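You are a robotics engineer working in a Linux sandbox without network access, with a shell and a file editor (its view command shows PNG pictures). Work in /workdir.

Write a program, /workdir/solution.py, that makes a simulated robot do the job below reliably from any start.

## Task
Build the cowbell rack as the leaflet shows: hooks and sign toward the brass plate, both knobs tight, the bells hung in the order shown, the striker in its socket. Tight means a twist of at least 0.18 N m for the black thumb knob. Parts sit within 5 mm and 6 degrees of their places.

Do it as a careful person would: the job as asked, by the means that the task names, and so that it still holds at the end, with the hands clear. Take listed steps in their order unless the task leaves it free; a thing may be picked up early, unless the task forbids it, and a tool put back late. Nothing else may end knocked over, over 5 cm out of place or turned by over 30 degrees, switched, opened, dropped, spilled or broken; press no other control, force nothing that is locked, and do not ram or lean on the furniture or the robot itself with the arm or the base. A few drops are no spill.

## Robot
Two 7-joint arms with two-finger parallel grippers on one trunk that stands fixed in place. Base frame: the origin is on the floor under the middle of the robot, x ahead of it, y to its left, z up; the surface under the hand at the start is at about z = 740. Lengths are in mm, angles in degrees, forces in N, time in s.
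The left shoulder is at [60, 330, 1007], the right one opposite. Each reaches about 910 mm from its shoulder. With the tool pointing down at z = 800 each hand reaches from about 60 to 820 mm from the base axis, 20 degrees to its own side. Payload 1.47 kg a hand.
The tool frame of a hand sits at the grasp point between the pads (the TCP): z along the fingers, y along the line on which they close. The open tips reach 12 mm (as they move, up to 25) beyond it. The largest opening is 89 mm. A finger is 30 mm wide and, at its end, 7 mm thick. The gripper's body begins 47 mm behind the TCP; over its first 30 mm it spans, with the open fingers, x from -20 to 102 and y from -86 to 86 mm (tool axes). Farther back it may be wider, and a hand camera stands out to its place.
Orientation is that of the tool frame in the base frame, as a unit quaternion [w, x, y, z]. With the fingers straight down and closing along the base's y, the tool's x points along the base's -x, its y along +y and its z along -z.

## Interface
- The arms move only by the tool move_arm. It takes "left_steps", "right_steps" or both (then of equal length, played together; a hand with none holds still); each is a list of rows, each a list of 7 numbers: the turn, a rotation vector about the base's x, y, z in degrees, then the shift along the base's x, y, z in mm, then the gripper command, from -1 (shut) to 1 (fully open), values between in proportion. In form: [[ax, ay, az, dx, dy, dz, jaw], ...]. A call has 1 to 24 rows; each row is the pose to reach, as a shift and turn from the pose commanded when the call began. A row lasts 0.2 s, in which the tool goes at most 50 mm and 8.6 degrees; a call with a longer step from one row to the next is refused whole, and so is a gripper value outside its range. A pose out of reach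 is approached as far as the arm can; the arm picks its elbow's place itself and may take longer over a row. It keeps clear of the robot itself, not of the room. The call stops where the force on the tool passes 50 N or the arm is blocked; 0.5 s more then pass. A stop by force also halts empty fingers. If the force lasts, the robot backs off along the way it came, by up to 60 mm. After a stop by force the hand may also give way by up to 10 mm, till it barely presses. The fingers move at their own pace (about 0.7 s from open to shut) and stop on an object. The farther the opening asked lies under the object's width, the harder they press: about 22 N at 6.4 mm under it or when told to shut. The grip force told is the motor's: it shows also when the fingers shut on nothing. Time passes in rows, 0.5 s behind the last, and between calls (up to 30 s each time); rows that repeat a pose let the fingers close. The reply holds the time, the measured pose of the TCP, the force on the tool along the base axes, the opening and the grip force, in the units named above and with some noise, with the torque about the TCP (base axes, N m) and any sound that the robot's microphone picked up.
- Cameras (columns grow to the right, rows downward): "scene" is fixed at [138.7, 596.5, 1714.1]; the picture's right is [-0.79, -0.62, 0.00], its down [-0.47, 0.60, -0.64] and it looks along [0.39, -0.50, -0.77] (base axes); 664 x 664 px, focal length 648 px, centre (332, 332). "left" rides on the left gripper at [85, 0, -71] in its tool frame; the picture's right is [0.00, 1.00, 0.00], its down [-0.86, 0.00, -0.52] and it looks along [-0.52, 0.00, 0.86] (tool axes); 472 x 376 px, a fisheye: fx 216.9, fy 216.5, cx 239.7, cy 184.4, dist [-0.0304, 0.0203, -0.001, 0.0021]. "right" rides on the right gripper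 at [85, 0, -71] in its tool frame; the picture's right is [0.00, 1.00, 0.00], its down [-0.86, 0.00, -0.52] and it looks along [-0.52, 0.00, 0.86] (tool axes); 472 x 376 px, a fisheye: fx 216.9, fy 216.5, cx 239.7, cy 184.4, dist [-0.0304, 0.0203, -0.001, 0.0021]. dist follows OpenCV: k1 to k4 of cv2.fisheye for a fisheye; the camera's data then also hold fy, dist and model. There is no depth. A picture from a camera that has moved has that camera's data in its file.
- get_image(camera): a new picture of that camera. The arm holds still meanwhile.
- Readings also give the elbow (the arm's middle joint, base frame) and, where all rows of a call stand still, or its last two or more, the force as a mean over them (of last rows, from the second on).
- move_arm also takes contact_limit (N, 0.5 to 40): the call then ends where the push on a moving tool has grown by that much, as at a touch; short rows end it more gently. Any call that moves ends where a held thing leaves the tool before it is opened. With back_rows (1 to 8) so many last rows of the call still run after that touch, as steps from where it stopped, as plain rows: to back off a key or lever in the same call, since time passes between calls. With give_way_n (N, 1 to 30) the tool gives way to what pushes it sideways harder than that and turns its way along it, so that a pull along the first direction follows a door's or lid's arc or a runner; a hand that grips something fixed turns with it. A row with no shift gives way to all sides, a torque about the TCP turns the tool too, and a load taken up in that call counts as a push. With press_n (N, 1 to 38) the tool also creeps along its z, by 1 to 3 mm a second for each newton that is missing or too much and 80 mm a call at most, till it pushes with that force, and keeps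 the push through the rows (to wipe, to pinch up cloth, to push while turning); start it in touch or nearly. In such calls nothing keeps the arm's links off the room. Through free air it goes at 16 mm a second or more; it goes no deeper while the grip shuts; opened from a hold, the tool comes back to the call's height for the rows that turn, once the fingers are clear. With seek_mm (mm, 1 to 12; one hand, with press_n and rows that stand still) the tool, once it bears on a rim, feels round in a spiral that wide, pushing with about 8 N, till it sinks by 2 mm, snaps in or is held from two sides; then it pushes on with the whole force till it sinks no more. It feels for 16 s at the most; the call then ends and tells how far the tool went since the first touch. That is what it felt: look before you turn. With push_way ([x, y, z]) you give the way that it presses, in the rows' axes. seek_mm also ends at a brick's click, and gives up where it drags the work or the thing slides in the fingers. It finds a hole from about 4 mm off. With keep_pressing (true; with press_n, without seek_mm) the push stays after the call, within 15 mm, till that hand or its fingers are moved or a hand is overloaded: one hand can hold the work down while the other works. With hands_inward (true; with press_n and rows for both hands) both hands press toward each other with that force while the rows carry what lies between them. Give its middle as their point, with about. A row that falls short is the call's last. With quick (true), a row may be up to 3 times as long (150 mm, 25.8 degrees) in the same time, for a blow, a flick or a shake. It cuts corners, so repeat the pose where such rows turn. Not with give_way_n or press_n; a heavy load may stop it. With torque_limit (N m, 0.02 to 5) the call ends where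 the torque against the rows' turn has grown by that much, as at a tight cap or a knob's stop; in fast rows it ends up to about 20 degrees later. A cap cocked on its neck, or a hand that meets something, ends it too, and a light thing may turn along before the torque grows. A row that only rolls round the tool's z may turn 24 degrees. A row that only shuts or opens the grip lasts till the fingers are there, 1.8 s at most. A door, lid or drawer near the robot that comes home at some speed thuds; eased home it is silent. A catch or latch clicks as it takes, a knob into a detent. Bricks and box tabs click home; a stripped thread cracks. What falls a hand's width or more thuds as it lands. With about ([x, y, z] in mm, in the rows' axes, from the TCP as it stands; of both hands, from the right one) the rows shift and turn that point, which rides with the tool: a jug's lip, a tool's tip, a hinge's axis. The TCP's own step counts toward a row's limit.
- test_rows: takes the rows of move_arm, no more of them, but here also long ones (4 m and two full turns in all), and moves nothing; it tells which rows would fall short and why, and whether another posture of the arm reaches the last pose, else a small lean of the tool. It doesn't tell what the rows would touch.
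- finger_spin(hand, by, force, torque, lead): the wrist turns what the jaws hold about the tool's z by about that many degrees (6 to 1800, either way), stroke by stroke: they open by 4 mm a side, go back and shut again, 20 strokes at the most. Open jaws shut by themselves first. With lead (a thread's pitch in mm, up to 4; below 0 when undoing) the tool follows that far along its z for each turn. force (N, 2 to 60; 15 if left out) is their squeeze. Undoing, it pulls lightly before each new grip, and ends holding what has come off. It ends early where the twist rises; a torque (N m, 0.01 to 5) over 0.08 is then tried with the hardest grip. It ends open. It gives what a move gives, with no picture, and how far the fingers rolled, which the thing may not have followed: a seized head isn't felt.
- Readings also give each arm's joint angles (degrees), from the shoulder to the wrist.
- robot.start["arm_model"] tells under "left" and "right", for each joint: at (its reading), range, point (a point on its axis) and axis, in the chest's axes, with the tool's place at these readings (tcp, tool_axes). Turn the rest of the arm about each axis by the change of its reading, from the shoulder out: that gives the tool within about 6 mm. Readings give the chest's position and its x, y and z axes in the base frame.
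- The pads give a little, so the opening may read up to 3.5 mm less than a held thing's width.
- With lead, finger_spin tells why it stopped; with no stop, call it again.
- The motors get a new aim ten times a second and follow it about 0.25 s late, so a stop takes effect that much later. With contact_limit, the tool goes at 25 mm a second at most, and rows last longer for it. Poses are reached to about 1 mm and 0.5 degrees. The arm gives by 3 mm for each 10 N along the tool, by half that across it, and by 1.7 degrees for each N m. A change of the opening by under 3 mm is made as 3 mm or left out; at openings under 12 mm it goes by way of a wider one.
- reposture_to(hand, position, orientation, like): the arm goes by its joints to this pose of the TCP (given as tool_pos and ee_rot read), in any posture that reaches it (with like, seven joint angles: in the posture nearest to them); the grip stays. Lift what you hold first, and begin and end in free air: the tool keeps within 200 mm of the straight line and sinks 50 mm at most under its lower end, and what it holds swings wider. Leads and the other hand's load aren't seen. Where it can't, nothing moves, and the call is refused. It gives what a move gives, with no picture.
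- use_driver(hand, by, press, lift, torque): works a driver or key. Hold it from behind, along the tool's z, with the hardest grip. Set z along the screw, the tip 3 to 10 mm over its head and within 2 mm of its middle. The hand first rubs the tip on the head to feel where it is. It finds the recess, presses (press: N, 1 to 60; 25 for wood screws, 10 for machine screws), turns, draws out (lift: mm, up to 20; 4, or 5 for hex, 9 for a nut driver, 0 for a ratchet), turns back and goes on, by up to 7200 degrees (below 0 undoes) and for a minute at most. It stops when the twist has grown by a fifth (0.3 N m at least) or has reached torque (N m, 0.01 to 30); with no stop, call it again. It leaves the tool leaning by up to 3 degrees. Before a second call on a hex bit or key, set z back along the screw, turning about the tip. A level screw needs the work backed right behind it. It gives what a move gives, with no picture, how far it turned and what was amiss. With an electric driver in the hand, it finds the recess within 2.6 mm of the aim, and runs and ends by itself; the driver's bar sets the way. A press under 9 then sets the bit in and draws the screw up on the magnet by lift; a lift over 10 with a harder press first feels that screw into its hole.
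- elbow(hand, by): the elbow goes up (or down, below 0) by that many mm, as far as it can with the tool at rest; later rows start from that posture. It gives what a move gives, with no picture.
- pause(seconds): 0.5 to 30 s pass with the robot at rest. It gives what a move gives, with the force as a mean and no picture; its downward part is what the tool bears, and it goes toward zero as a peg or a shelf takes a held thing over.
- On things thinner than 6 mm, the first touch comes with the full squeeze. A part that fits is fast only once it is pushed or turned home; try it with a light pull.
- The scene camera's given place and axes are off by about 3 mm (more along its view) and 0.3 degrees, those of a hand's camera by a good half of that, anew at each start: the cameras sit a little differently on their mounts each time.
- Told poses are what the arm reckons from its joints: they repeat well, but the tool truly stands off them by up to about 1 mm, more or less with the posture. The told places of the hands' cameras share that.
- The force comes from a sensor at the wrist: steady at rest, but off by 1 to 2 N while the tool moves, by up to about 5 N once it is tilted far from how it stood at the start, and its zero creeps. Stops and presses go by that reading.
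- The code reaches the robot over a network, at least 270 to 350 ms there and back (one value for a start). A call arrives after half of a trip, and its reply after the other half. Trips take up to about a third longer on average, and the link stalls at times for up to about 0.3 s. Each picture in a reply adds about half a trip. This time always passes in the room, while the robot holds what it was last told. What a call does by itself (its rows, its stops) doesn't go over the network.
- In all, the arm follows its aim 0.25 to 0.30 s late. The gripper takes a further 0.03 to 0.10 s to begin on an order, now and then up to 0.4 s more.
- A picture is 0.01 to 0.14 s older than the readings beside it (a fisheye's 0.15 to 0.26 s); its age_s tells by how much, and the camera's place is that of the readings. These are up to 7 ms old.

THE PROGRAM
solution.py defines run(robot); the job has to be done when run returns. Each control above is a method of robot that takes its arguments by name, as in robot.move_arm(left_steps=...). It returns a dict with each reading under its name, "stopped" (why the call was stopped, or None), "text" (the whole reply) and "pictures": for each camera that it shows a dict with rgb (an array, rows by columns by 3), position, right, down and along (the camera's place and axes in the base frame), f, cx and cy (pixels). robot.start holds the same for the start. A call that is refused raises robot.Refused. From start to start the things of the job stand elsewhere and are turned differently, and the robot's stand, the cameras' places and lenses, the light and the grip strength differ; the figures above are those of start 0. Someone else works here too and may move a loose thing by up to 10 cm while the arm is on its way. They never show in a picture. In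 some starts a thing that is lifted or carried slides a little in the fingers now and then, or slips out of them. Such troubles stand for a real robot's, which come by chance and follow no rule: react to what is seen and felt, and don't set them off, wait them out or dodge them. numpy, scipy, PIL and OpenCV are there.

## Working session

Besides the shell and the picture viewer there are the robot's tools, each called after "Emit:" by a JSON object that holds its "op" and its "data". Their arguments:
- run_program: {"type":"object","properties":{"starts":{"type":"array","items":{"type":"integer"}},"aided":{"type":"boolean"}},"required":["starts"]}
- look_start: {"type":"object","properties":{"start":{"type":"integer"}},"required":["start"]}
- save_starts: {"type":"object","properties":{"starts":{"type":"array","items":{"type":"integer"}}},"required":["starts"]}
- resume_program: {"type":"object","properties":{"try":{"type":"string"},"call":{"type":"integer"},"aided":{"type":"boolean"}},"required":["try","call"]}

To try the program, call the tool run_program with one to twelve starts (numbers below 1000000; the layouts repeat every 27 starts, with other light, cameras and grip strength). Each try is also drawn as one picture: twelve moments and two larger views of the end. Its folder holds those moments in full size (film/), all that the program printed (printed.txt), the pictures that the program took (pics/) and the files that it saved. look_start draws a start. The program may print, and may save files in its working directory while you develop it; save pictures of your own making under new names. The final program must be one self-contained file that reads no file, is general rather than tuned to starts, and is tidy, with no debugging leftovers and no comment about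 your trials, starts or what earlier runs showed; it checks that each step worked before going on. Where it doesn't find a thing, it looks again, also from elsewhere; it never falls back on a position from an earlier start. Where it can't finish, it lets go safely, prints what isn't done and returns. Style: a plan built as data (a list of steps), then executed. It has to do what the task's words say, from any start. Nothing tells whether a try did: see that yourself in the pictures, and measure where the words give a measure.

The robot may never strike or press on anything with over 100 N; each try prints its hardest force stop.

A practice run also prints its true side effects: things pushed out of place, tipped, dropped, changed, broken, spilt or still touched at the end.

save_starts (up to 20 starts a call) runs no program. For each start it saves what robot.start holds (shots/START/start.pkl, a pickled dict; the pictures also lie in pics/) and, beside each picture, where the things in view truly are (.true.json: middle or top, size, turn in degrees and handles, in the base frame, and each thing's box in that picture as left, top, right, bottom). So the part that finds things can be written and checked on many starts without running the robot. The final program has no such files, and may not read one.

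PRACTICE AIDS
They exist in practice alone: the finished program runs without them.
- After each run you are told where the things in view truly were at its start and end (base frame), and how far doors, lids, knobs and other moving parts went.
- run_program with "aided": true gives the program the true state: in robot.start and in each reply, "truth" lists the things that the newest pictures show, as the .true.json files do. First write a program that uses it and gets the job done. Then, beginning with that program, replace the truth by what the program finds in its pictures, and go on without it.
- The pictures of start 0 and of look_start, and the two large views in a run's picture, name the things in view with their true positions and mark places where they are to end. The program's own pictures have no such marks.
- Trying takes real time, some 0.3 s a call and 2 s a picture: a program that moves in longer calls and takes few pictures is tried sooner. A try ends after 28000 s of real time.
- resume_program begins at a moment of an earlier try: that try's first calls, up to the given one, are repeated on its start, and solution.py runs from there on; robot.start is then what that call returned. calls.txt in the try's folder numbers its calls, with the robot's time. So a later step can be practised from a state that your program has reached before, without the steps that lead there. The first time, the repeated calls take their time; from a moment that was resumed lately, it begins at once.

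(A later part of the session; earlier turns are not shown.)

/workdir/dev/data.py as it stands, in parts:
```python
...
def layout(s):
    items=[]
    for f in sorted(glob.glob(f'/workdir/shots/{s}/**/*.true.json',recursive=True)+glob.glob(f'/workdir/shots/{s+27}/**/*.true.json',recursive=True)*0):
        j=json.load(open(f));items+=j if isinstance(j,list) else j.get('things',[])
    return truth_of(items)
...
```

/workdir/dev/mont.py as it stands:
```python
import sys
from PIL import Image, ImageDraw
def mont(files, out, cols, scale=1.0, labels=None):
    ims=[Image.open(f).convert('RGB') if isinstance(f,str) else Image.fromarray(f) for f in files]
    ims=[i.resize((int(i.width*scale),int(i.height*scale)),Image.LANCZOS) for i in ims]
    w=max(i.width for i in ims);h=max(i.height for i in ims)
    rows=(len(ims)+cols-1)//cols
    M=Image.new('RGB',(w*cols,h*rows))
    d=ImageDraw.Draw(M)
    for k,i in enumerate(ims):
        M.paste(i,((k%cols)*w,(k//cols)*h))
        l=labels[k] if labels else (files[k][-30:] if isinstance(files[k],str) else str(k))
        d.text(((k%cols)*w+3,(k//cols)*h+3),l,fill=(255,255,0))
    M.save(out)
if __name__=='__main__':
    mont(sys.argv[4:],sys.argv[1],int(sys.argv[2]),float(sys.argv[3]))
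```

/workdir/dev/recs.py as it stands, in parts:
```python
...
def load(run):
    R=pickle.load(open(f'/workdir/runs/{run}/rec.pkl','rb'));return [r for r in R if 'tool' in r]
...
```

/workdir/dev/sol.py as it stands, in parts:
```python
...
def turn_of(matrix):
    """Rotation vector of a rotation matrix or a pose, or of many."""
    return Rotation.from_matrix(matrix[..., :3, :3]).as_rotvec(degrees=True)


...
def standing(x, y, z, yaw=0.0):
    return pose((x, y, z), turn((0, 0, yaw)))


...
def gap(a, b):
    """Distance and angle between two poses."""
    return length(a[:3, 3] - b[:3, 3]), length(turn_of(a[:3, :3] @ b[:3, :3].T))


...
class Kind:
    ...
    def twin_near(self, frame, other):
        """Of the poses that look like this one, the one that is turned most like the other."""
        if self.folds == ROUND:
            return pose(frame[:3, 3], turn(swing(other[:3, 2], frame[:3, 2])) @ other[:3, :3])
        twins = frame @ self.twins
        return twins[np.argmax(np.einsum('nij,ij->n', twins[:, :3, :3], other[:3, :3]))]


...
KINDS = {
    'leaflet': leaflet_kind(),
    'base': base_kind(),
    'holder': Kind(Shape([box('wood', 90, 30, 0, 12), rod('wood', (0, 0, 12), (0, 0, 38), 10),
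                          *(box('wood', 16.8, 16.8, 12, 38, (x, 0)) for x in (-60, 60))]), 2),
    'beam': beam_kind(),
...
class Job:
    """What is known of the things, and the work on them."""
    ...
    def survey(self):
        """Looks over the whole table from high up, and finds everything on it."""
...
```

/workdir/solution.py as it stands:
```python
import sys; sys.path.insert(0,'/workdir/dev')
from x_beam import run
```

View /workdir/v/m.png

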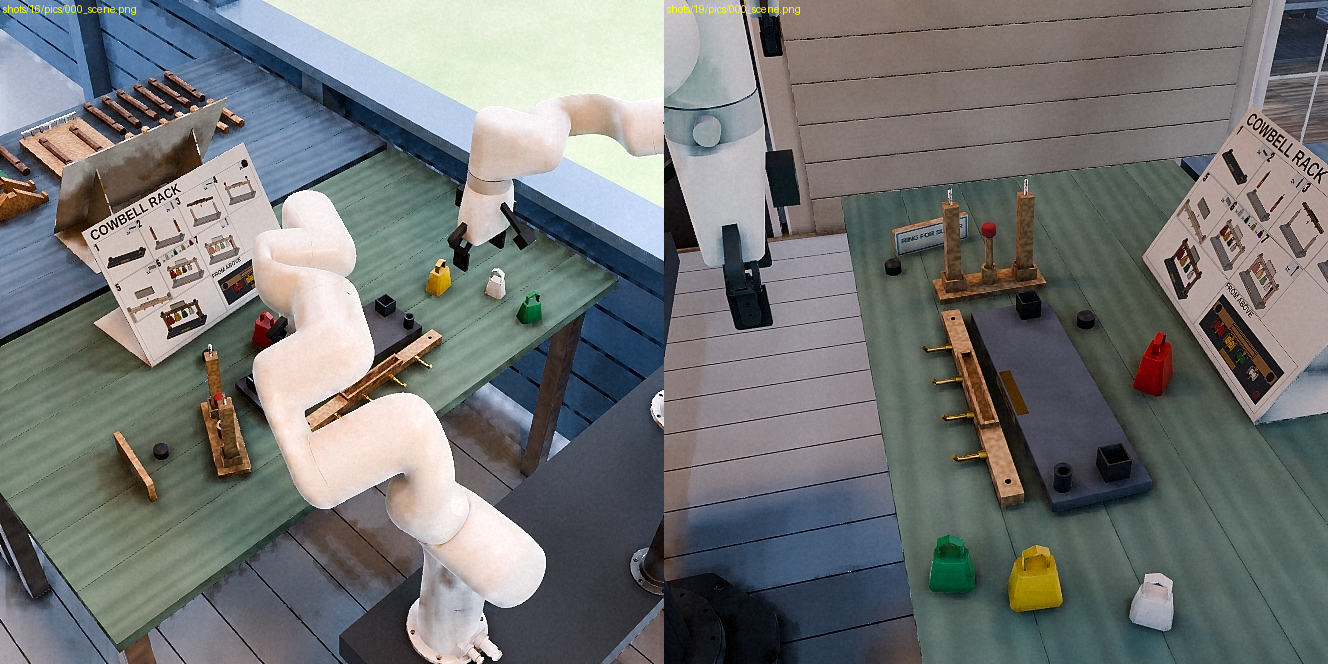

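```bash
cd /workdir; cat /tmp/a.txt /tmp/b.txt | cut -c1-160 | grep -E "^(8|9|10|11|12|13|22|23|24|25|26) "; grep -E "sign" mock/5/log.txt | cut -c1-170 | head -14; cat dev/t_survey.py | cut -c1-250; cat dev/recs.py | cut -c1-200
```

```text
8 11 calls 355 sim 977 cpu 76 MB 485 {'RELAY': 2, 'FIND': 2, 'stroke': 2, 'MOCK': 2, 'ASIDE': 1}
22 11 calls 362 sim 1007 cpu 72 MB 483 {'TROUBLE': 1, 'RELAY': 2, 'FIND': 1, 'stroke': 1, 'ASIDE': 1}
[28 13s]   search sign 8 0.30 [ 538.9 -435.5  810. ] [-114.5   23.5  114.5] | truth d[187.1 818.7 -45. ] yaw -39 tilt 0
[28 21s]  FIND sign
[33 22s]   search sign 2 0.10 [641.3 -80.5 760. ] [-0.   0.  78.7] | truth d[ 61.7 473.5 -20. ] yaw -39 tilt 0
[39 27s]   search sign 4 0.53 [506.3 266.  803.1] [-69.   21.  121.3] | truth d[213.1 113.6 -51.5] yaw -39 tilt 0
[66 44s]   search sign 14 0.16 [635.    7.7 766. ] [75.7 58.2 58.2] | truth d[ 43.8 391.7  -1. ] yaw -39 tilt 0
[71 59s]   search sign 16 0.15 [683.4  -5.5 766. ] [ 61.6 -80.1 -80.1] | truth d[ 43.8 392.   -1. ] yaw -39 tilt 0
[71 59s] TROUBLE the sign is not to be found [(array([607.4,   1.3, 854.3]), [0, 0, 0, 0, 0, 0, 0], np.float64(88.9))] 
[71 59s]  FIND sign
[76 61s]   search sign 2 0.13 [646.3 -78.9 760. ] [ 0.   0.  75.2] | truth d[ 56.7 471.9 -20. ] yaw -39 tilt 0
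[81 65s]   search sign 4 0.39 [596.6 198.3 801.5] [  32.2  -57.1 -108.1] | truth d[124.1 184.4 -50.8] yaw -39 tilt 0
[107 83s]   search sign 14 0.08 [675.4 -48.6 766. ] [ 63.4 -77.7 -77.7] | truth d[ 52.1 436.6  -1. ] yaw -39 tilt 0
[112 101s]   search sign 16 0.08 [666.1 -23.1 760. ] [   0.     0.  -105.8] | truth d[ 36.9 416.1 -20. ] yaw -39 tilt 0
[112 101s] TROUBLE the sign is not to be found [(array([590.6,   5.7, 832.4]), [0, 0, 0, 0, 0, 0, 0], np.float64(88.9))] 
[112 101s]  FIND sign
"""Replays recorded survey views through Job.survey; prints errors against the truth and saves the mounts."""
from recs import *
import sol,time
class Rb:
    Refused=KeyError
    start={f'{h}_{k}':v for h in HANDS for k,v in(('tool_pos',[400,0,1000]),('ee_rot',[0,0,1,0]))}
def survey(tag):
    j=Job(Rb());a=j.arms
    if tag.isdigit():
        L=[x for x in pickle.load(open(f'/workdir/runs/014_start{tag}/log.pkl','rb')) if x[0]!='scene'];V=views_of(L,a.mounts);T=truth_of([t for c,r in L for t in r['truth']])
    else:
        R=load(tag)[:8];V=[view(r,a.mounts[r['hand']]) for r in R];T=truth_of([t for r in R for t in r['truth']])
    it=iter(V);a.look=lambda h:next(it);a.play=a.travel=a.straighten=lambda *x:None
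    j.survey();return j,V,T
if __name__=='__main__':
  for tag in sys.argv[1:]:
    t0=time.time();j,V,T=survey(tag);E=[];sc=[]
    for n,F in j.things.items():
        c=[T[k] for k in T if KINDS[k] is KINDS[n]]
        sc.append(agreement(V,n,F,j.things))
        if c and n not in('leaflet','holder'):
            e=min([gap(KINDS[n].twin_near(F,G),G) for G in c]);E.append(e[0])
            if e[0]>4 or e[1]>5: print('  ',n,np.round(e,1),round(sc[-1],2))
    print(tag,j.things['leaflet'][:2,3].round(),round(turn_of(j.things['leaflet'])[2]),round(sc[0],2),round(time.time()-t0),f'err {np.median(E):.1f} max {max(E):.1f} score min {min(sc):.2f} med {np.median(sc):.2f}',j.doubted or '',flush=True)
    pickle.dump({h:(m.error,m.information,m.table_colour) for h,m in j.arms.mounts.items()},open(f'/workdir/v/mount_{tag}.pkl','wb'))
from data import *
def load(run):
    R=pickle.load(open(f'/workdir/runs/{run}/rec.pkl','rb'));return [r for r in R if 'tool' in r]
def view(r,mount=None):
    if mount is None: mount=Mount();mount.error=r['mount']
    return View(r['pic'],mount,[(fingers(round(r['width'])),r['tool'],1.)])
```

```bash
cd /workdir; grep -E "search|track" mock/5/log.txt | cut -c1-150 | head -14; cat > dev/x_survey.py <<'E'
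import wrap as W,sol,pickle
def x(robot):
    j=sol.Job(robot);j.survey();pickle.dump((dict(j.things),j.scene.table,j.doubted),open('survey.pkl','wb'))
def run(robot): W.run(robot,x)
E
echo -e "import sys; sys.path.insert(0,'/workdir/dev')\nfrom x_survey import run" > solution.py; sleep 240; cat /tmp/a.txt /tmp/b.txt | cut -c1-160 | grep -E "^(9|10|11|12|13|23|24|25|26) "
```

```text
[28 4s]   search leaflet 8 0.83 [930.1 -68.9 740. ] [ -0.    0.  -92.9] | truth d[1.1 0.7 0.2] yaw -93 tilt 0
[28 6s]   search base 8 0.78 [683.5 -34.6 740. ] [  -0.    -0.  -106.1] | truth d[ 0.5  0.6 -0. ] yaw -106 tilt 0
[28 7s]   search holder 8 0.76 [515.  342.8 740. ] [ 0. -0. 13.] | truth d[-0.   0.2  0. ] yaw 13 tilt 0
[28 9s]   search beam 8 0.72 [529.4  10.  740. ] [ -0.  -0. -90.] | truth d[0.1 0.  0. ] yaw -90 tilt 0
[28 9s]   track first post 8 0.78 [457.  328.9 752. ] [ 0.   0.  12.7] moved [ 0.5 -0.5 -0. ] [ 0.   0.  -0.3] | truth d[0.  0.1 0. ] yaw -77 tilt 0
[28 9s]   track second post 8 0.86 [574. 356. 752.] [ 0. -0. 13.] moved [ 0.6 -0.4 -0. ] [ 0. -0.  0.] | truth d[-0.  0.  0.] yaw -77 tilt 0
[28 9s]   track striker 8 0.86 [514.9 343.  752. ] [ 0.  0. 13.] moved [-0.   0.1 -0. ] [-0.  0.  0.] | truth d[0.1 0.  0. ] yaw -77 tilt 0
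[28 13s]   search sign 8 0.30 [ 538.9 -435.5  810. ] [-114.5   23.5  114.5] | truth d[187.1 818.7 -45. ] yaw -39 tilt 0
[28 14s]   search red bell 8 0.82 [ 438.9 -270.8  740. ] [ -0.    0.  167.4] | truth d[ 0.1 -0.2  0. ] yaw 167 tilt 0
[28 15s]   search yellow bell 8 0.83 [ 707.8 -359.8  740. ] [ 0.  -0.  22.5] | truth d[ 0.2 -0.2 -0. ] yaw 23 tilt 0
[28 16s]   search green bell 8 0.77 [ 569.9 -315.8  740. ] [  0.    0.  137.8] | truth d[ 0.1 -0.2 -0. ] yaw -42 tilt 0
[28 18s]   search white bell 8 0.67 [ 508.2 -430.5  740. ] [ -0.   -0.  149.9] | truth d[-0.2 -0.5  0. ] yaw 149 tilt 0
[28 19s]   search first knob 8 0.89 [567.  235.9 740. ] [-0.   0.   5.1] | truth d[0.  0.1 0. ] yaw -156 tilt 0
[28 19s]   search second knob 8 0.88 [422.9 111.9 740. ] [   0.    0. -177.] | truth d[0.1 0.1 0. ] yaw -63 tilt 0
9 11 calls 337 sim 947 cpu 68 MB 485 {'RELAY': 2, 'FIND': 2, 'stroke': 2, 'MOCK': 2}
10 11 calls 448 sim 1175 cpu 82 MB 485 {'RELAY': 5, 'FIND': 4, 'stroke': 4, 'MOCK': 2, 'ASIDE': 2}
11 11 calls 327 sim 941 cpu 73 MB 485 {'RELAY': 2, 'FIND': 1, 'stroke': 1, 'MOCK': 3}
23 11 calls 349 sim 951 cpu 65 MB 483 {'RELAY': 4, 'ASIDE': 1}
24 11 calls 359 sim 1009 cpu 66 MB 483 {'RELAY': 4, 'FIND': 2, 'stroke': 2}
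25 11 calls 384 sim 1048 cpu 71 MB 483 {'TROUBLE': 1, 'RELAY': 2, 'FIND': 2, 'stroke': 1, 'ASIDE': 2}
```

Emit:
{"op": "run_program", "data": {"starts": [12,13,15,16,17,18,19,20,21,22,23,25], "aided": true}}

```text
start 12: the program ran to its end; ended at 78 s after 28 calls; force stops 0; side effects: none; picture: runs/019_start12/film.png
truly, at the start (base frame, mm): slate rack base middle [661.0, 8.0, 765.0], turned -107.0 degrees; oak post middle [586.0, 356.0, 840.0], turned -86.0 degrees; oak post middle [706.0, 365.0, 840.0], turned -86.0 degrees; hook beam middle [493.0, 30.0, 753.0], turned -90.0 degrees; supper sign middle [715.0, 468.0, 765.0], turned 14.0 degrees; red cowbell middle [593.0, -286.0, 782.0], turned -19.0 degrees; yellow cowbell middle [414.0, 2.0, 778.0], turned -70.0 degrees; green cowbell middle [485.0, -218.0, 776.0], turned -125.0 degrees; white cowbell middle [508.0, -323.0, 773.0], turned -45.0 degrees; bell striker middle [646.0, 361.0, 805.0], turned -86.0 degrees; black thumb knob middle [471.0, 359.0, 751.0], turned 179.0 degrees; black thumb knob middle [637.0, 287.0, 751.0], turned 92.0 degrees
truly, at the end (base frame, mm): slate rack base middle [661.0, 8.0, 765.0], turned -107.0 degrees; oak post middle [586.0, 356.0, 840.0], turned -86.0 degrees; oak post middle [706.0, 365.0, 840.0], turned -86.0 degrees; hook beam middle [493.0, 30.0, 753.0], turned -90.0 degrees; supper sign middle [715.0, 468.0, 765.0], turned 14.0 degrees; red cowbell middle [593.0, -286.0, 782.0], turned -19.0 degrees; yellow cowbell middle [414.0, 2.0, 778.0], turned -70.0 degrees; green cowbell middle [485.0, -218.0, 776.0], turned -125.0 degrees; white cowbell middle [508.0, -323.0, 773.0], turned -45.0 degrees; bell striker middle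 [646.0, 361.0, 805.0], turned -86.0 degrees; black thumb knob middle [471.0, 359.0, 751.0], turned 179.0 degrees; black thumb knob middle [637.0, 287.0, 751.0], turned 92.0 degrees

start 13: the program ran to its end; ended at 78 s after 28 calls; force stops 0; side effects: none; picture: runs/019_start13/film.png
truly, at the start (base frame, mm): slate rack base middle [643.0, 54.0, 765.0], turned -93.0 degrees; oak post middle [540.0, 409.0, 840.0], turned -111.0 degrees; oak post middle [652.0, 366.0, 840.0], turned -111.0 degrees; hook beam middle [434.0, 99.0, 753.0], turned -90.0 degrees; supper sign middle [551.0, 481.0, 765.0], turned 6.0 degrees; red cowbell middle [607.0, -203.0, 782.0], turned 151.0 degrees; yellow cowbell middle [490.0, -154.0, 778.0], turned 163.0 degrees; green cowbell middle [623.0, -293.0, 776.0], turned 77.0 degrees; white cowbell middle [484.0, -372.0, 773.0], turned -27.0 degrees; bell striker middle [596.0, 388.0, 805.0], turned -111.0 degrees; black thumb knob middle [433.0, 387.0, 751.0], turned -148.0 degrees; black thumb knob middle [571.0, 551.0, 751.0], turned 123.0 degrees; wooden parts holder middle [596.0, 388.0, 760.0], turned -21.0 degrees
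truly, at the end (base frame, mm): slate rack base middle [643.0, 54.0, 765.0], turned -93.0 degrees; oak post middle [540.0, 409.0, 840.0], turned -111.0 degrees; oak post middle [652.0, 366.0, 840.0], turned -111.0 degrees; hook beam middle [434.0, 99.0, 753.0], turned -90.0 degrees; supper sign middle [551.0, 481.0, 765.0], turned 6.0 degrees; red cowbell middle [607.0, -203.0, 782.0], turned 151.0 degrees; yellow cowbell middle [490.0, -154.0, 778.0], turned 163.0 degrees; green cowbell middle [623.0, -293.0, 776.0], turned 77.0 degrees; white cowbell middle [484.0, -372.0, 773.0], turned -27.0 degrees; bell striker middle [596.0, 388.0, 805.0], turned -111.0 degrees; black thumb knob middle [433.0, 387.0, 751.0], turned -148.0 degrees; black thumb knob middle [571.0, 551.0, 751.0], turned 123.0 degrees; wooden parts holder middle [596.0, 388.0, 760.0], turned -21.0 degrees

start 15: the program ran to its end; ended at 77 s after 28 calls; force stops 0; side effects: none; picture: runs/019_start15/film.png
truly, at the start (base frame, mm): slate rack base middle [684.0, 12.0, 765.0], turned -82.0 degrees; oak post middle [568.0, 319.0, 840.0], turned -85.0 degrees; oak post middle [688.0, 329.0, 840.0], turned -85.0 degrees; hook beam middle [543.0, 30.0, 753.0], turned -90.0 degrees; supper sign middle [574.0, 428.0, 765.0], turned -31.0 degrees; red cowbell middle [472.0, -222.0, 782.0], turned 118.0 degrees; yellow cowbell middle [492.0, -417.0, 778.0], turned -107.0 degrees; green cowbell middle [807.0, -259.0, 776.0], turned 146.0 degrees; white cowbell middle [673.0, -465.0, 773.0], turned -166.0 degrees; bell striker middle [628.0, 324.0, 805.0], turned -85.0 degrees; black thumb knob middle [765.0, 287.0, 751.0], turned -157.0 degrees; black thumb knob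 middle [467.0, 194.0, 751.0], turned -152.0 degrees; wooden parts holder middle [628.0, 324.0, 760.0], turned 5.0 degrees
truly, at the end (base frame, mm): slate rack base middle [684.0, 12.0, 765.0], turned -82.0 degrees; oak post middle [568.0, 319.0, 840.0], turned -85.0 degrees; oak post middle [688.0, 329.0, 840.0], turned -85.0 degrees; hook beam middle [543.0, 30.0, 753.0], turned -90.0 degrees; supper sign middle [574.0, 428.0, 765.0], turned -31.0 degrees; red cowbell middle [472.0, -222.0, 782.0], turned 118.0 degrees; yellow cowbell middle [492.0, -417.0, 778.0], turned -107.0 degrees; green cowbell middle [807.0, -259.0, 776.0], turned 146.0 degrees; white cowbell middle [673.0, -465.0, 773.0], turned -166.0 degrees; bell striker middle [628.0, 324.0, 805.0], turned -85.0 degrees; black thumb knob middle [765.0, 287.0, 751.0], turned -157.0 degrees; black thumb knob middle [467.0, 194.0, 751.0], turned -152.0 degrees

start 16: the program ran to its end; ended at 76 s after 29 calls; force stops 0; side effects: none; picture: runs/019_start16/film.png
truly, at the start (base frame, mm): slate rack base middle [617.0, 76.0, 765.0], turned -91.0 degrees; oak post middle [543.0, 384.0, 840.0], turned -115.0 degrees; oak post middle [651.0, 333.0, 840.0], turned -115.0 degrees; hook beam middle [492.0, 61.0, 753.0], turned -89.0 degrees; supper sign middle [635.0, 528.0, 765.0], turned -8.0 degrees; red cowbell middle [742.0, 139.0, 782.0], turned 14.0 degrees; yellow cowbell middle [628.0, -248.0, 778.0], turned 100.0 degrees; green cowbell middle [433.0, -321.0, 776.0], turned -112.0 degrees; white cowbell middle [533.0, -327.0, 773.0], turned -169.0 degrees; bell striker middle [597.0, 358.0, 805.0], turned -115.0 degrees; black thumb knob middle [785.0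, 257.0, 751.0], turned 110.0 degrees; black thumb knob middle [645.0, 468.0, 751.0], turned -114.0 degrees; wooden parts holder middle [597.0, 358.0, 760.0], turned -25.0 degrees
truly, at the end (base frame, mm): slate rack base middle [617.0, 76.0, 765.0], turned -91.0 degrees; oak post middle [543.0, 384.0, 840.0], turned -115.0 degrees; oak post middle [651.0, 333.0, 840.0], turned -115.0 degrees; hook beam middle [492.0, 61.0, 753.0], turned -89.0 degrees; supper sign middle [635.0, 528.0, 765.0], turned -8.0 degrees; yellow cowbell middle [628.0, -248.0, 778.0], turned 100.0 degrees; green cowbell middle [433.0, -321.0, 776.0], turned -112.0 degrees; white cowbell middle [533.0, -327.0, 773.0], turned -169.0 degrees; bell striker middle [597.0, 358.0, 805.0], turned -115.0 degrees; black thumb knob middle [785.0, 257.0, 751.0], turned 110.0 degrees; black thumb knob middle [645.0, 468.0, 751.0], turned -114.0 degrees; wooden parts holder middle [597.0, 358.0, 760.0], turned -25.0 degrees

start 17: the program ran to its end; ended at 77 s after 28 calls; force stops 0; side effects: none; picture: runs/019_start17/film.png
truly, at the start (base frame, mm): slate rack base middle [707.0, -245.0, 765.0], turned -100.0 degrees; oak post middle [547.0, 36.0, 840.0], turned -91.0 degrees; oak post middle [667.0, 33.0, 840.0], turned -91.0 degrees; hook beam middle [443.0, -122.0, 753.0], turned -95.0 degrees; supper sign middle [526.0, 250.0, 765.0], turned 18.0 degrees; red cowbell middle [607.0, -599.0, 782.0], turned -12.0 degrees; yellow cowbell middle [550.0, -401.0, 778.0], turned -96.0 degrees; green cowbell middle [448.0, -543.0, 776.0], turned -124.0 degrees; white cowbell middle [559.0, -200.0, 773.0], turned 83.0 degrees; bell striker middle [607.0, 35.0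, 805.0], turned -91.0 degrees; black thumb knob middle [679.0, 115.0, 751.0], turned 138.0 degrees; black thumb knob middle [786.0, 110.0, 751.0], turned 155.0 degrees; wooden parts holder middle [607.0, 35.0, 760.0], turned -1.0 degrees
truly, at the end (base frame, mm): slate rack base middle [707.0, -245.0, 765.0], turned -100.0 degrees; oak post middle [547.0, 36.0, 840.0], turned -91.0 degrees; oak post middle [667.0, 33.0, 840.0], turned -91.0 degrees; hook beam middle [443.0, -122.0, 753.0], turned -95.0 degrees; supper sign middle [526.0, 250.0, 765.0], turned 18.0 degrees; red cowbell middle [607.0, -599.0, 782.0], turned -12.0 degrees; yellow cowbell middle [550.0, -401.0, 778.0], turned -96.0 degrees; green cowbell middle [448.0, -543.0, 776.0], turned -124.0 degrees; white cowbell middle [559.0, -200.0, 773.0], turned 83.0 degrees; bell striker middle [607.0, 35.0, 805.0], turned -91.0 degrees; black thumb knob middle [679.0, 115.0, 751.0], turned 138.0 degrees; black thumb knob middle [786.0, 110.0, 751.0], turned 155.0 degrees

start 18: the program ran to its end; ended at 78 s after 28 calls; force stops 0; side effects: none; picture: runs/019_start18/film.png
truly, at the start (base frame, mm): slate rack base middle [653.0, 16.0, 765.0], turned 107.0 degrees; oak post middle [505.0, 303.0, 840.0], turned -89.0 degrees; oak post middle [625.0, 306.0, 840.0], turned -89.0 degrees; hook beam middle [397.0, 42.0, 753.0], turned -89.0 degrees; supper sign middle [552.0, 399.0, 765.0], turned -10.0 degrees; red cowbell middle [448.0, -430.0, 782.0], turned 95.0 degrees; yellow cowbell middle [420.0, -256.0, 778.0], turned 37.0 degrees; green cowbell middle [625.0, -278.0, 776.0], turned 160.0 degrees; white cowbell middle [673.0, -408.0, 773.0], turned 95.0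 degrees; bell striker middle [565.0, 304.0, 805.0], turned -89.0 degrees; black thumb knob middle [384.0, 484.0, 751.0], turned 83.0 degrees; black thumb knob middle [685.0, 401.0, 751.0], turned 62.0 degrees; wooden parts holder middle [565.0, 304.0, 760.0], turned 1.0 degrees
truly, at the end (base frame, mm): slate rack base middle [653.0, 16.0, 765.0], turned 107.0 degrees; oak post middle [505.0, 303.0, 840.0], turned -89.0 degrees; oak post middle [625.0, 306.0, 840.0], turned -89.0 degrees; hook beam middle [397.0, 42.0, 753.0], turned -89.0 degrees; supper sign middle [552.0, 399.0, 765.0], turned -10.0 degrees; red cowbell middle [448.0, -430.0, 782.0], turned 95.0 degrees; yellow cowbell middle [420.0, -256.0, 778.0], turned 37.0 degrees; green cowbell middle [625.0, -278.0, 776.0], turned 160.0 degrees; white cowbell middle [673.0, -408.0, 773.0], turned 95.0 degrees; bell striker middle [565.0, 304.0, 805.0], turned -89.0 degrees; black thumb knob middle [384.0, 484.0, 751.0], turned 83.0 degrees; black thumb knob middle [685.0, 401.0, 751.0], turned 62.0 degrees; wooden parts holder middle [565.0, 304.0, 760.0], turned 1.0 degrees

start 19: the program ran to its end; ended at 79 s after 28 calls; force stops 0; side effects: none; picture: runs/019_start19/film.png
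truly, at the start (base frame, mm): slate rack base middle [713.0, -138.0, 765.0], turned -88.0 degrees; oak post middle [635.0, 142.0, 840.0], turned -88.0 degrees; oak post middle [755.0, 146.0, 840.0], turned -88.0 degrees; hook beam middle [593.0, -120.0, 753.0], turned -90.0 degrees; supper sign middle [625.0, 296.0, 765.0], turned 13.0 degrees; red cowbell middle [865.0, -142.0, 782.0], turned -132.0 degrees; yellow cowbell middle [607.0, -430.0, 778.0], turned 174.0 degrees; green cowbell middle [526.0, -392.0, 776.0], turned 165.0 degrees; white cowbell middle [717.0, -483.0, 773.0], turned 149.0 degrees; bell striker middle [695.0, 144.0, 805.0], turned -88.0 degrees; black thumb knob middle [547.0, 230.0, 751.0], turned 114.0 degrees; black thumb knob middle [816.0, 7.0, 751.0], turned -77.0 degrees
truly, at the end (base frame, mm): slate rack base middle [713.0, -138.0, 765.0], turned -88.0 degrees; oak post middle [635.0, 142.0, 840.0], turned -88.0 degrees; oak post middle [755.0, 146.0, 840.0], turned -88.0 degrees; hook beam middle [593.0, -120.0, 753.0], turned -90.0 degrees; supper sign middle [625.0, 296.0, 765.0], turned 13.0 degrees; red cowbell middle [865.0, -142.0, 782.0], turned -132.0 degrees; yellow cowbell middle [607.0, -430.0, 778.0], turned 174.0 degrees; green cowbell middle [526.0, -392.0, 776.0], turned 165.0 degrees; white cowbell middle [717.0, -483.0, 773.0], turned 149.0 degrees; bell striker middle [695.0, 144.0, 805.0], turned -88.0 degrees; black thumb knob middle [547.0, 230.0, 751.0], turned 114.0 degrees; black thumb knob middle [816.0, 7.0, 751.0], turned -77.0 degrees

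start 20: the program ran to its end; ended at 77 s after 28 calls; force stops 0; side effects: none; picture: runs/019_start20/film.png
truly, at the start (base frame, mm): slate rack base middle [650.0, 60.0, 765.0], turned 95.0 degrees; oak post middle [525.0, 330.0, 840.0], turned -96.0 degrees; oak post middle [644.0, 317.0, 840.0], turned -96.0 degrees; hook beam middle [478.0, 60.0, 753.0], turned -93.0 degrees; supper sign middle [625.0, 434.0, 765.0], turned -29.0 degrees; red cowbell middle [566.0, -241.0, 782.0], turned -7.0 degrees; yellow cowbell middle [492.0, -325.0, 778.0], turned -140.0 degrees; green cowbell middle [606.0, -336.0, 776.0], turned 35.0 degrees; white cowbell middle [455.0, -208.0, 773.0], turned -87.0 degrees; bell striker middle [584.0, 324.0, 805.0], turned -96.0 degrees; black thumb knob middle [764.0, 224.0, 751.0], turned 140.0 degrees; black thumb knob middle [866.0, 320.0, 751.0], turned -27.0 degrees
truly, at the end (base frame, mm): slate rack base middle [650.0, 60.0, 765.0], turned 95.0 degrees; oak post middle [525.0, 330.0, 840.0], turned -96.0 degrees; oak post middle [644.0, 317.0, 840.0], turned -96.0 degrees; hook beam middle [478.0, 60.0, 753.0], turned -93.0 degrees; supper sign middle [625.0, 434.0, 765.0], turned -29.0 degrees; red cowbell middle [566.0, -241.0, 782.0], turned -7.0 degrees; yellow cowbell middle [492.0, -325.0, 778.0], turned -140.0 degrees; green cowbell middle [606.0, -336.0, 776.0], turned 35.0 degrees; white cowbell middle [455.0, -208.0, 773.0], turned -87.0 degrees; bell striker middle [584.0, 324.0, 805.0], turned -96.0 degrees; black thumb knob middle [764.0, 224.0, 751.0], turned 140.0 degrees; black thumb knob middle [866.0, 320.0, 751.0], turned -27.0 degrees; wooden parts holder middle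 [584.0, 324.0, 760.0], turned -6.0 degrees

start 21: the program ran to its end; ended at 78 s after 28 calls; force stops 0; side effects: none; picture: runs/019_start21/film.png
truly, at the start (base frame, mm): slate rack base middle [699.0, -150.0, 765.0], turned 69.0 degrees; oak post middle [613.0, 169.0, 840.0], turned -87.0 degrees; oak post middle [733.0, 176.0, 840.0], turned -87.0 degrees; hook beam middle [476.0, -99.0, 753.0], turned 101.0 degrees; supper sign middle [604.0, 352.0, 765.0], turned 27.0 degrees; red cowbell middle [458.0, -404.0, 782.0], turned -143.0 degrees; yellow cowbell middle [463.0, -494.0, 778.0], turned 43.0 degrees; green cowbell middle [564.0, -399.0, 776.0], turned 21.0 degrees; white cowbell middle [727.0, -449.0, 773.0], turned -34.0 degrees; bell striker middle [673.0, 173.0, 805.0], turned -87.0 degrees; black thumb knob middle [796.0, 297.0, 751.0], turned -117.0 degrees; black thumb knob middle [755.0, 93.0, 751.0], turned 92.0 degrees
truly, at the end (base frame, mm): slate rack base middle [699.0, -150.0, 765.0], turned 69.0 degrees; oak post middle [613.0, 169.0, 840.0], turned -87.0 degrees; oak post middle [733.0, 176.0, 840.0], turned -87.0 degrees; hook beam middle [476.0, -99.0, 753.0], turned 101.0 degrees; supper sign middle [604.0, 352.0, 765.0], turned 27.0 degrees; red cowbell middle [458.0, -404.0, 782.0], turned -143.0 degrees; yellow cowbell middle [463.0, -494.0, 778.0], turned 43.0 degrees; green cowbell middle [564.0, -399.0, 776.0], turned 21.0 degrees; white cowbell middle [727.0, -449.0, 773.0], turned -34.0 degrees; bell striker middle [673.0, 173.0, 805.0], turned -87.0 degrees; black thumb knob middle [796.0, 297.0, 751.0], turned -117.0 degrees; black thumb knob middle [755.0, 93.0, 751.0],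 turned 92.0 degrees

start 22: the program ran to its end; ended at 76 s after 28 calls; force stops 0; side effects: none; picture: runs/019_start22/film.png
truly, at the start (base frame, mm): slate rack base middle [684.0, 71.0, 765.0], turned -91.0 degrees; oak post middle [716.0, 349.0, 840.0], turned -99.0 degrees; oak post middle [835.0, 331.0, 840.0], turned -99.0 degrees; hook beam middle [527.0, -22.0, 753.0], turned -81.0 degrees; supper sign middle [635.0, 418.0, 765.0], turned 8.0 degrees; red cowbell middle [515.0, -304.0, 782.0], turned 30.0 degrees; yellow cowbell middle [641.0, -347.0, 778.0], turned -101.0 degrees; green cowbell middle [740.0, -268.0, 776.0], turned -100.0 degrees; white cowbell middle [656.0, -208.0, 773.0], turned 41.0 degrees; bell striker middle [776.0, 340.0, 805.0], turned -99.0 degrees; black thumb knob middle [492.0, 475.0, 751.0], turned -116.0 degrees; black thumb knob middle [532.0, 258.0, 751.0], turned 177.0 degrees
truly, at the end (base frame, mm): slate rack base middle [684.0, 71.0, 765.0], turned -91.0 degrees; oak post middle [716.0, 349.0, 840.0], turned -99.0 degrees; oak post middle [835.0, 331.0, 840.0], turned -99.0 degrees; hook beam middle [527.0, -22.0, 753.0], turned -81.0 degrees; supper sign middle [635.0, 418.0, 765.0], turned 8.0 degrees; red cowbell middle [515.0, -304.0, 782.0], turned 30.0 degrees; yellow cowbell middle [641.0, -347.0, 778.0], turned -101.0 degrees; green cowbell middle [740.0, -268.0, 776.0], turned -100.0 degrees; white cowbell middle [656.0, -208.0, 773.0], turned 41.0 degrees; bell striker middle [776.0, 340.0, 805.0], turned -99.0 degrees; black thumb knob middle [492.0, 475.0, 751.0], turned -116.0 degrees; black thumb knob middle [532.0, 258.0, 751.0], turned 177.0 degrees

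start 23: the program ran to its end; ended at 76 s after 28 calls; force stops 0; side effects: none; picture: runs/019_start23/film.png
truly, at the start (base frame, mm): slate rack base middle [625.0, 87.0, 765.0], turned -87.0 degrees; oak post middle [660.0, 399.0, 840.0], turned -113.0 degrees; oak post middle [770.0, 352.0, 840.0], turned -113.0 degrees; hook beam middle [498.0, 83.0, 753.0], turned -91.0 degrees; supper sign middle [608.0, 481.0, 765.0], turned 12.0 degrees; red cowbell middle [748.0, -39.0, 782.0], turned 101.0 degrees; yellow cowbell middle [662.0, -306.0, 778.0], turned -37.0 degrees; green cowbell middle [478.0, -283.0, 776.0], turned -155.0 degrees; white cowbell middle [401.0, 14.0, 773.0], turned -176.0 degrees; bell striker middle [715.0, 375.0, 805.0], turned -113.0 degrees; black thumb knob middle [417.0, 185.0, 751.0], turned 139.0 degrees; black thumb knob middle [623.0, 576.0, 751.0], turned -51.0 degrees
truly, at the end (base frame, mm): slate rack base middle [625.0, 87.0, 765.0], turned -87.0 degrees; oak post middle [660.0, 399.0, 840.0], turned -113.0 degrees; oak post middle [770.0, 352.0, 840.0], turned -113.0 degrees; hook beam middle [498.0, 83.0, 753.0], turned -91.0 degrees; supper sign middle [608.0, 481.0, 765.0], turned 12.0 degrees; red cowbell middle [748.0, -39.0, 782.0], turned 101.0 degrees; yellow cowbell middle [662.0, -306.0, 778.0], turned -37.0 degrees; green cowbell middle [478.0, -283.0, 776.0], turned -155.0 degrees; white cowbell middle [401.0, 14.0, 773.0], turned -176.0 degrees; bell striker middle [715.0, 375.0, 805.0], turned -113.0 degrees; black thumb knob middle [417.0, 185.0, 751.0], turned 139.0 degrees; black thumb knob middle [623.0, 576.0, 751.0], turned -51.0 degrees

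start 25: the program ran to its end; ended at 77 s after 28 calls; force stops 0; side effects: none; picture: runs/019_start25/film.png
truly, at the start (base frame, mm): slate rack base middle [681.0, -1.0, 765.0], turned -97.0 degrees; oak post middle [642.0, 256.0, 840.0], turned -72.0 degrees; oak post middle [756.0, 293.0, 840.0], turned -72.0 degrees; hook beam middle [528.0, 29.0, 753.0], turned -87.0 degrees; supper sign middle [720.0, 368.0, 765.0], turned -2.0 degrees; red cowbell middle [597.0, -304.0, 782.0], turned 85.0 degrees; yellow cowbell middle [521.0, -428.0, 778.0], turned -150.0 degrees; green cowbell middle [835.0, -25.0, 776.0], turned 96.0 degrees; white cowbell middle [749.0, -462.0, 773.0], turned 159.0 degrees; bell striker middle [699.0, 275.0, 805.0], turned -72.0 degrees; black thumb knob middle [495.0, 268.0, 751.0], turned -8.0 degrees; black thumb knob middle [500.0, 314.0, 751.0], turned 89.0 degrees; wooden parts holder middle [699.0, 275.0, 760.0], turned 18.0 degrees
truly, at the end (base frame, mm): slate rack base middle [681.0, -1.0, 765.0], turned -97.0 degrees; oak post middle [642.0, 256.0, 840.0], turned -72.0 degrees; oak post middle [756.0, 293.0, 840.0], turned -72.0 degrees; hook beam middle [528.0, 29.0, 753.0], turned -87.0 degrees; supper sign middle [720.0, 368.0, 765.0], turned -2.0 degrees; red cowbell middle [597.0, -304.0, 782.0], turned 85.0 degrees; yellow cowbell middle [521.0, -428.0, 778.0], turned -150.0 degrees; green cowbell middle [835.0, -25.0, 776.0], turned 96.0 degrees; white cowbell middle [749.0, -462.0, 773.0], turned 159.0 degrees; bell striker middle [699.0, 275.0, 805.0], turned -72.0 degrees; black thumb knob middle [495.0, 268.0, 751.0], turned -8.0 degrees; black thumb knob middle [500.0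, 314.0, 751.0], turned 89.0 degrees
```

```bash
cd /workdir; cat /tmp/a.txt /tmp/b.txt | cut -c1-160 | grep -E "^(12|13|26) "; python - <<'E'
import re,glob,pickle,sys
sys.path.insert(0,'dev')
from data import *
LF=pickle.load(open('v/leaf.pkl','rb'))
for d in sorted(glob.glob('runs/019_start*'),key=lambda d:int(d[14:])):
    n=int(d[14:]);T,tb,db=pickle.load(open(d+'/survey.pkl','rb'));L=layout(n);bad=[]
    for k,F in T.items():
        c=[L[m] for m in L if KINDS[m] is KINDS[k]]
        if c and k not in('leaflet','holder'):
            e=min(gap(KINDS[k].twin_near(F,G),G) for G in c)
            if e[0]>3 or e[1]>4: bad.append((k,np.round(e).tolist()))
    print(n,T['leaflet'][:2,3].round(),round(turn_of(T['leaflet'])[2]),tb.round().ravel(),db or '',bad or '');LF[n]=(T['leaflet'],tb)
LF[1]=(standing(1075,0,740,-90),LF[1][1])
pickle.dump(LF,open('v/leaf.pkl','wb'))
E
```

```text
12 11 calls 348 sim 982 cpu 63 MB 485 {'RELAY': 2, 'FIND': 1, 'stroke': 1, 'ASIDE': 1}
13 11 calls 320 sim 909 cpu 60 MB 485 {'RELAY': 4}
26 11 calls 391 sim 1071 cpu 81 MB 483 {'RELAY': 4, 'FIND': 2, 'stroke': 2, 'ASIDE': 1}
12 [937. -88.] -93 [ 382. -613. 1098.  673.]  
13 [869. 183.] -101 [ 332. -563. 1048.  723.]  
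15 [ 973. -102.] -88 [ 432. -603. 1143.  673.] {'second knob'} [('second knob', [172.0, 90.0])]
16 [957. 161.] -84 [ 382. -558. 1093.  718.] {'second knob'} [('second knob', [264.0, 90.0])]
17 [945. -69.] -94 [ 382. -768. 1093.  523.]  
18 [883.  47.] -90 [ 332. -603. 1043.  673.]  
19 [ 694. -136.] -90 [ 477. -748. 1178.  528.] {'red bell', 'leaflet', 'second knob', 'base', 'white bell', 'beam'} [('base', [390.0, 153.0]), ('beam', [427.0, 177.0]), ('red bell', [205.0, 110.0]), ('white bell', [673.0, 115.0]), ('second knob', [281.0, 0.0])]
20 [960. -19.] -83 [ 382. -613. 1098.  673.]  
21 [967.  68.] -86 [ 377. -653. 1093.  623.]  
22 [951.  40.] -82 [ 432. -608. 1143.  673.]  
23 [945.  34.] -82 [ 382. -558. 1098.  723.] {'beam', 'first post', 'holder', 'second knob'} [('beam', [19.0, 90.0]), ('first post', [34.0, 90.0]), ('second post', [12.0, 1.0]), ('striker', [13.0, 0.0]), ('second knob', [186.0, 0.0])]
25 [1008.   -2.] -91 [ 432. -603. 1138.  668.]  
```

```bash
cd /workdir; for n in 19 23; do grep -E "search|track" runs/019_start$n/log.txt | sed -E 's/ +/ /g' | cut -c1-130 | head -9; echo; done; python - <<'E'
import sys;sys.path.insert(0,'dev')
from recs import *
for n in (19,23):
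    R=load(f'019_start{n}');ims=[r['pic']['rgb'][:315] for r in R[:8]]
    cv2.imwrite(f'v/s{n}.jpg',np.vstack([np.hstack(ims[:4]),np.hstack(ims[4:])])[...,::-1])
cv2.imwrite('v/m.png',np.vstack([cv2.imread(f'v/s{n}.jpg') for n in(19,23)]))
E
```

```text
[28 254s] search leaflet 8 0.49 [ 693.6 -135.8 740. ] [ -0. -0. -90.1] 
[28 256s] search base 8 0.20 [1100.4 -93.2 740. ] [ 0. -0. 65.5] | truth d[-387.4 -44.8 -0. ] yaw -88.0 tilt 0
[28 258s] search holder 8 0.72 [695.6 143.6 740. ] [ -0. -0. -178.5] | truth d[-0.6 0.4 1. ] yaw 2.0 tilt 0
[28 265s] search beam 8 0.30 [1041.9 -123.6 740. ] [ 0. 0. 87.1] | truth d[-470.4 4.7 -0.5] yaw -90.0 tilt 0
[28 265s] track first post 8 0.85 [756.1 145.3 752. ] [ -0. -0. -178.4] moved [-0. 0. 0.] [ 0. -0. 0.] | truth d[-1.1 0.7 -0.5] ya
[28 265s] track second post 8 0.82 [635.4 141.8 752. ] [ -0. -0. -178.3] moved [-0.8 -0.1 0. ] [0. 0. 0.1] | truth d[-0.4 0.2 -0.5
[28 265s] track striker 8 0.84 [695.7 143.6 752. ] [ -0. -0. -178.4] moved [-0.5 -0. 0. ] [-0. 0. 0.] | truth d[-0.7 0.4 -0. ] yaw
[28 268s] search sign 8 0.75 [626.1 296.6 740. ] [ 0. -0. 13.2] | truth d[-1.1 -0.6 0. ] yaw 13.0 tilt 0
[28 271s] search red bell 8 0.12 [1056.4 -211.5 761. ] [-64.1 -88.9 78.1] | truth d[-152.3 82.5 26.3] yaw -132.0 tilt 0

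[28 241s] search leaflet 8 0.80 [944.7 34.4 740. ] [ 0. -0. -82.] 
[28 242s] search base 8 0.76 [625.5 86.2 740. ] [ -0. -0. -87.4] | truth d[-0.5 0.8 0. ] yaw -87.0 tilt 0
[28 243s] search holder 8 0.41 [527.9 158. 740. ] [ 0. -0. -89.1] 
[28 248s] search beam 8 0.48 [507.6 81.7 754. ] [-69. 69.7 -69.7] | truth d[-23.1 1.4 -22.4] yaw -91.0 tilt 0
[28 250s] track first post 8 0.18 [523.6 220. 752. ] [ 0. -0. -83.] moved [-2.9 2.4 -0. ] [ 0. -0. 3.9] | truth d[136.4 179. -0.5]
[28 253s] search first post 8 0.61 [787.7 322.3 751. ] [-114.5 23.6 114.5] | truth d[-46.4 41.7 89. ] yaw -113.0 tilt 0
[28 255s] track second post 8 0.22 [532.5 99.7 752. ] [ 0. -0. -85.2] moved [-0.5 1.9 0. ] [-0. -0. 1.7] | truth d[127.6 299.3 -0.
[28 259s] search second post 8 0.64 [659.1 398.7 740. ] [ 0. 0. -114.3] | truth d[ 0.9 0.3 11.5] yaw -113.0 tilt 0
[28 261s] track striker 8 0.20 [531.2 158.4 752. ] [ 0. -0. -86.9] moved [1.4 0.7 0. ] [ 0. -0. -0.] | truth d[183.8 216.6 0. ] ya
```

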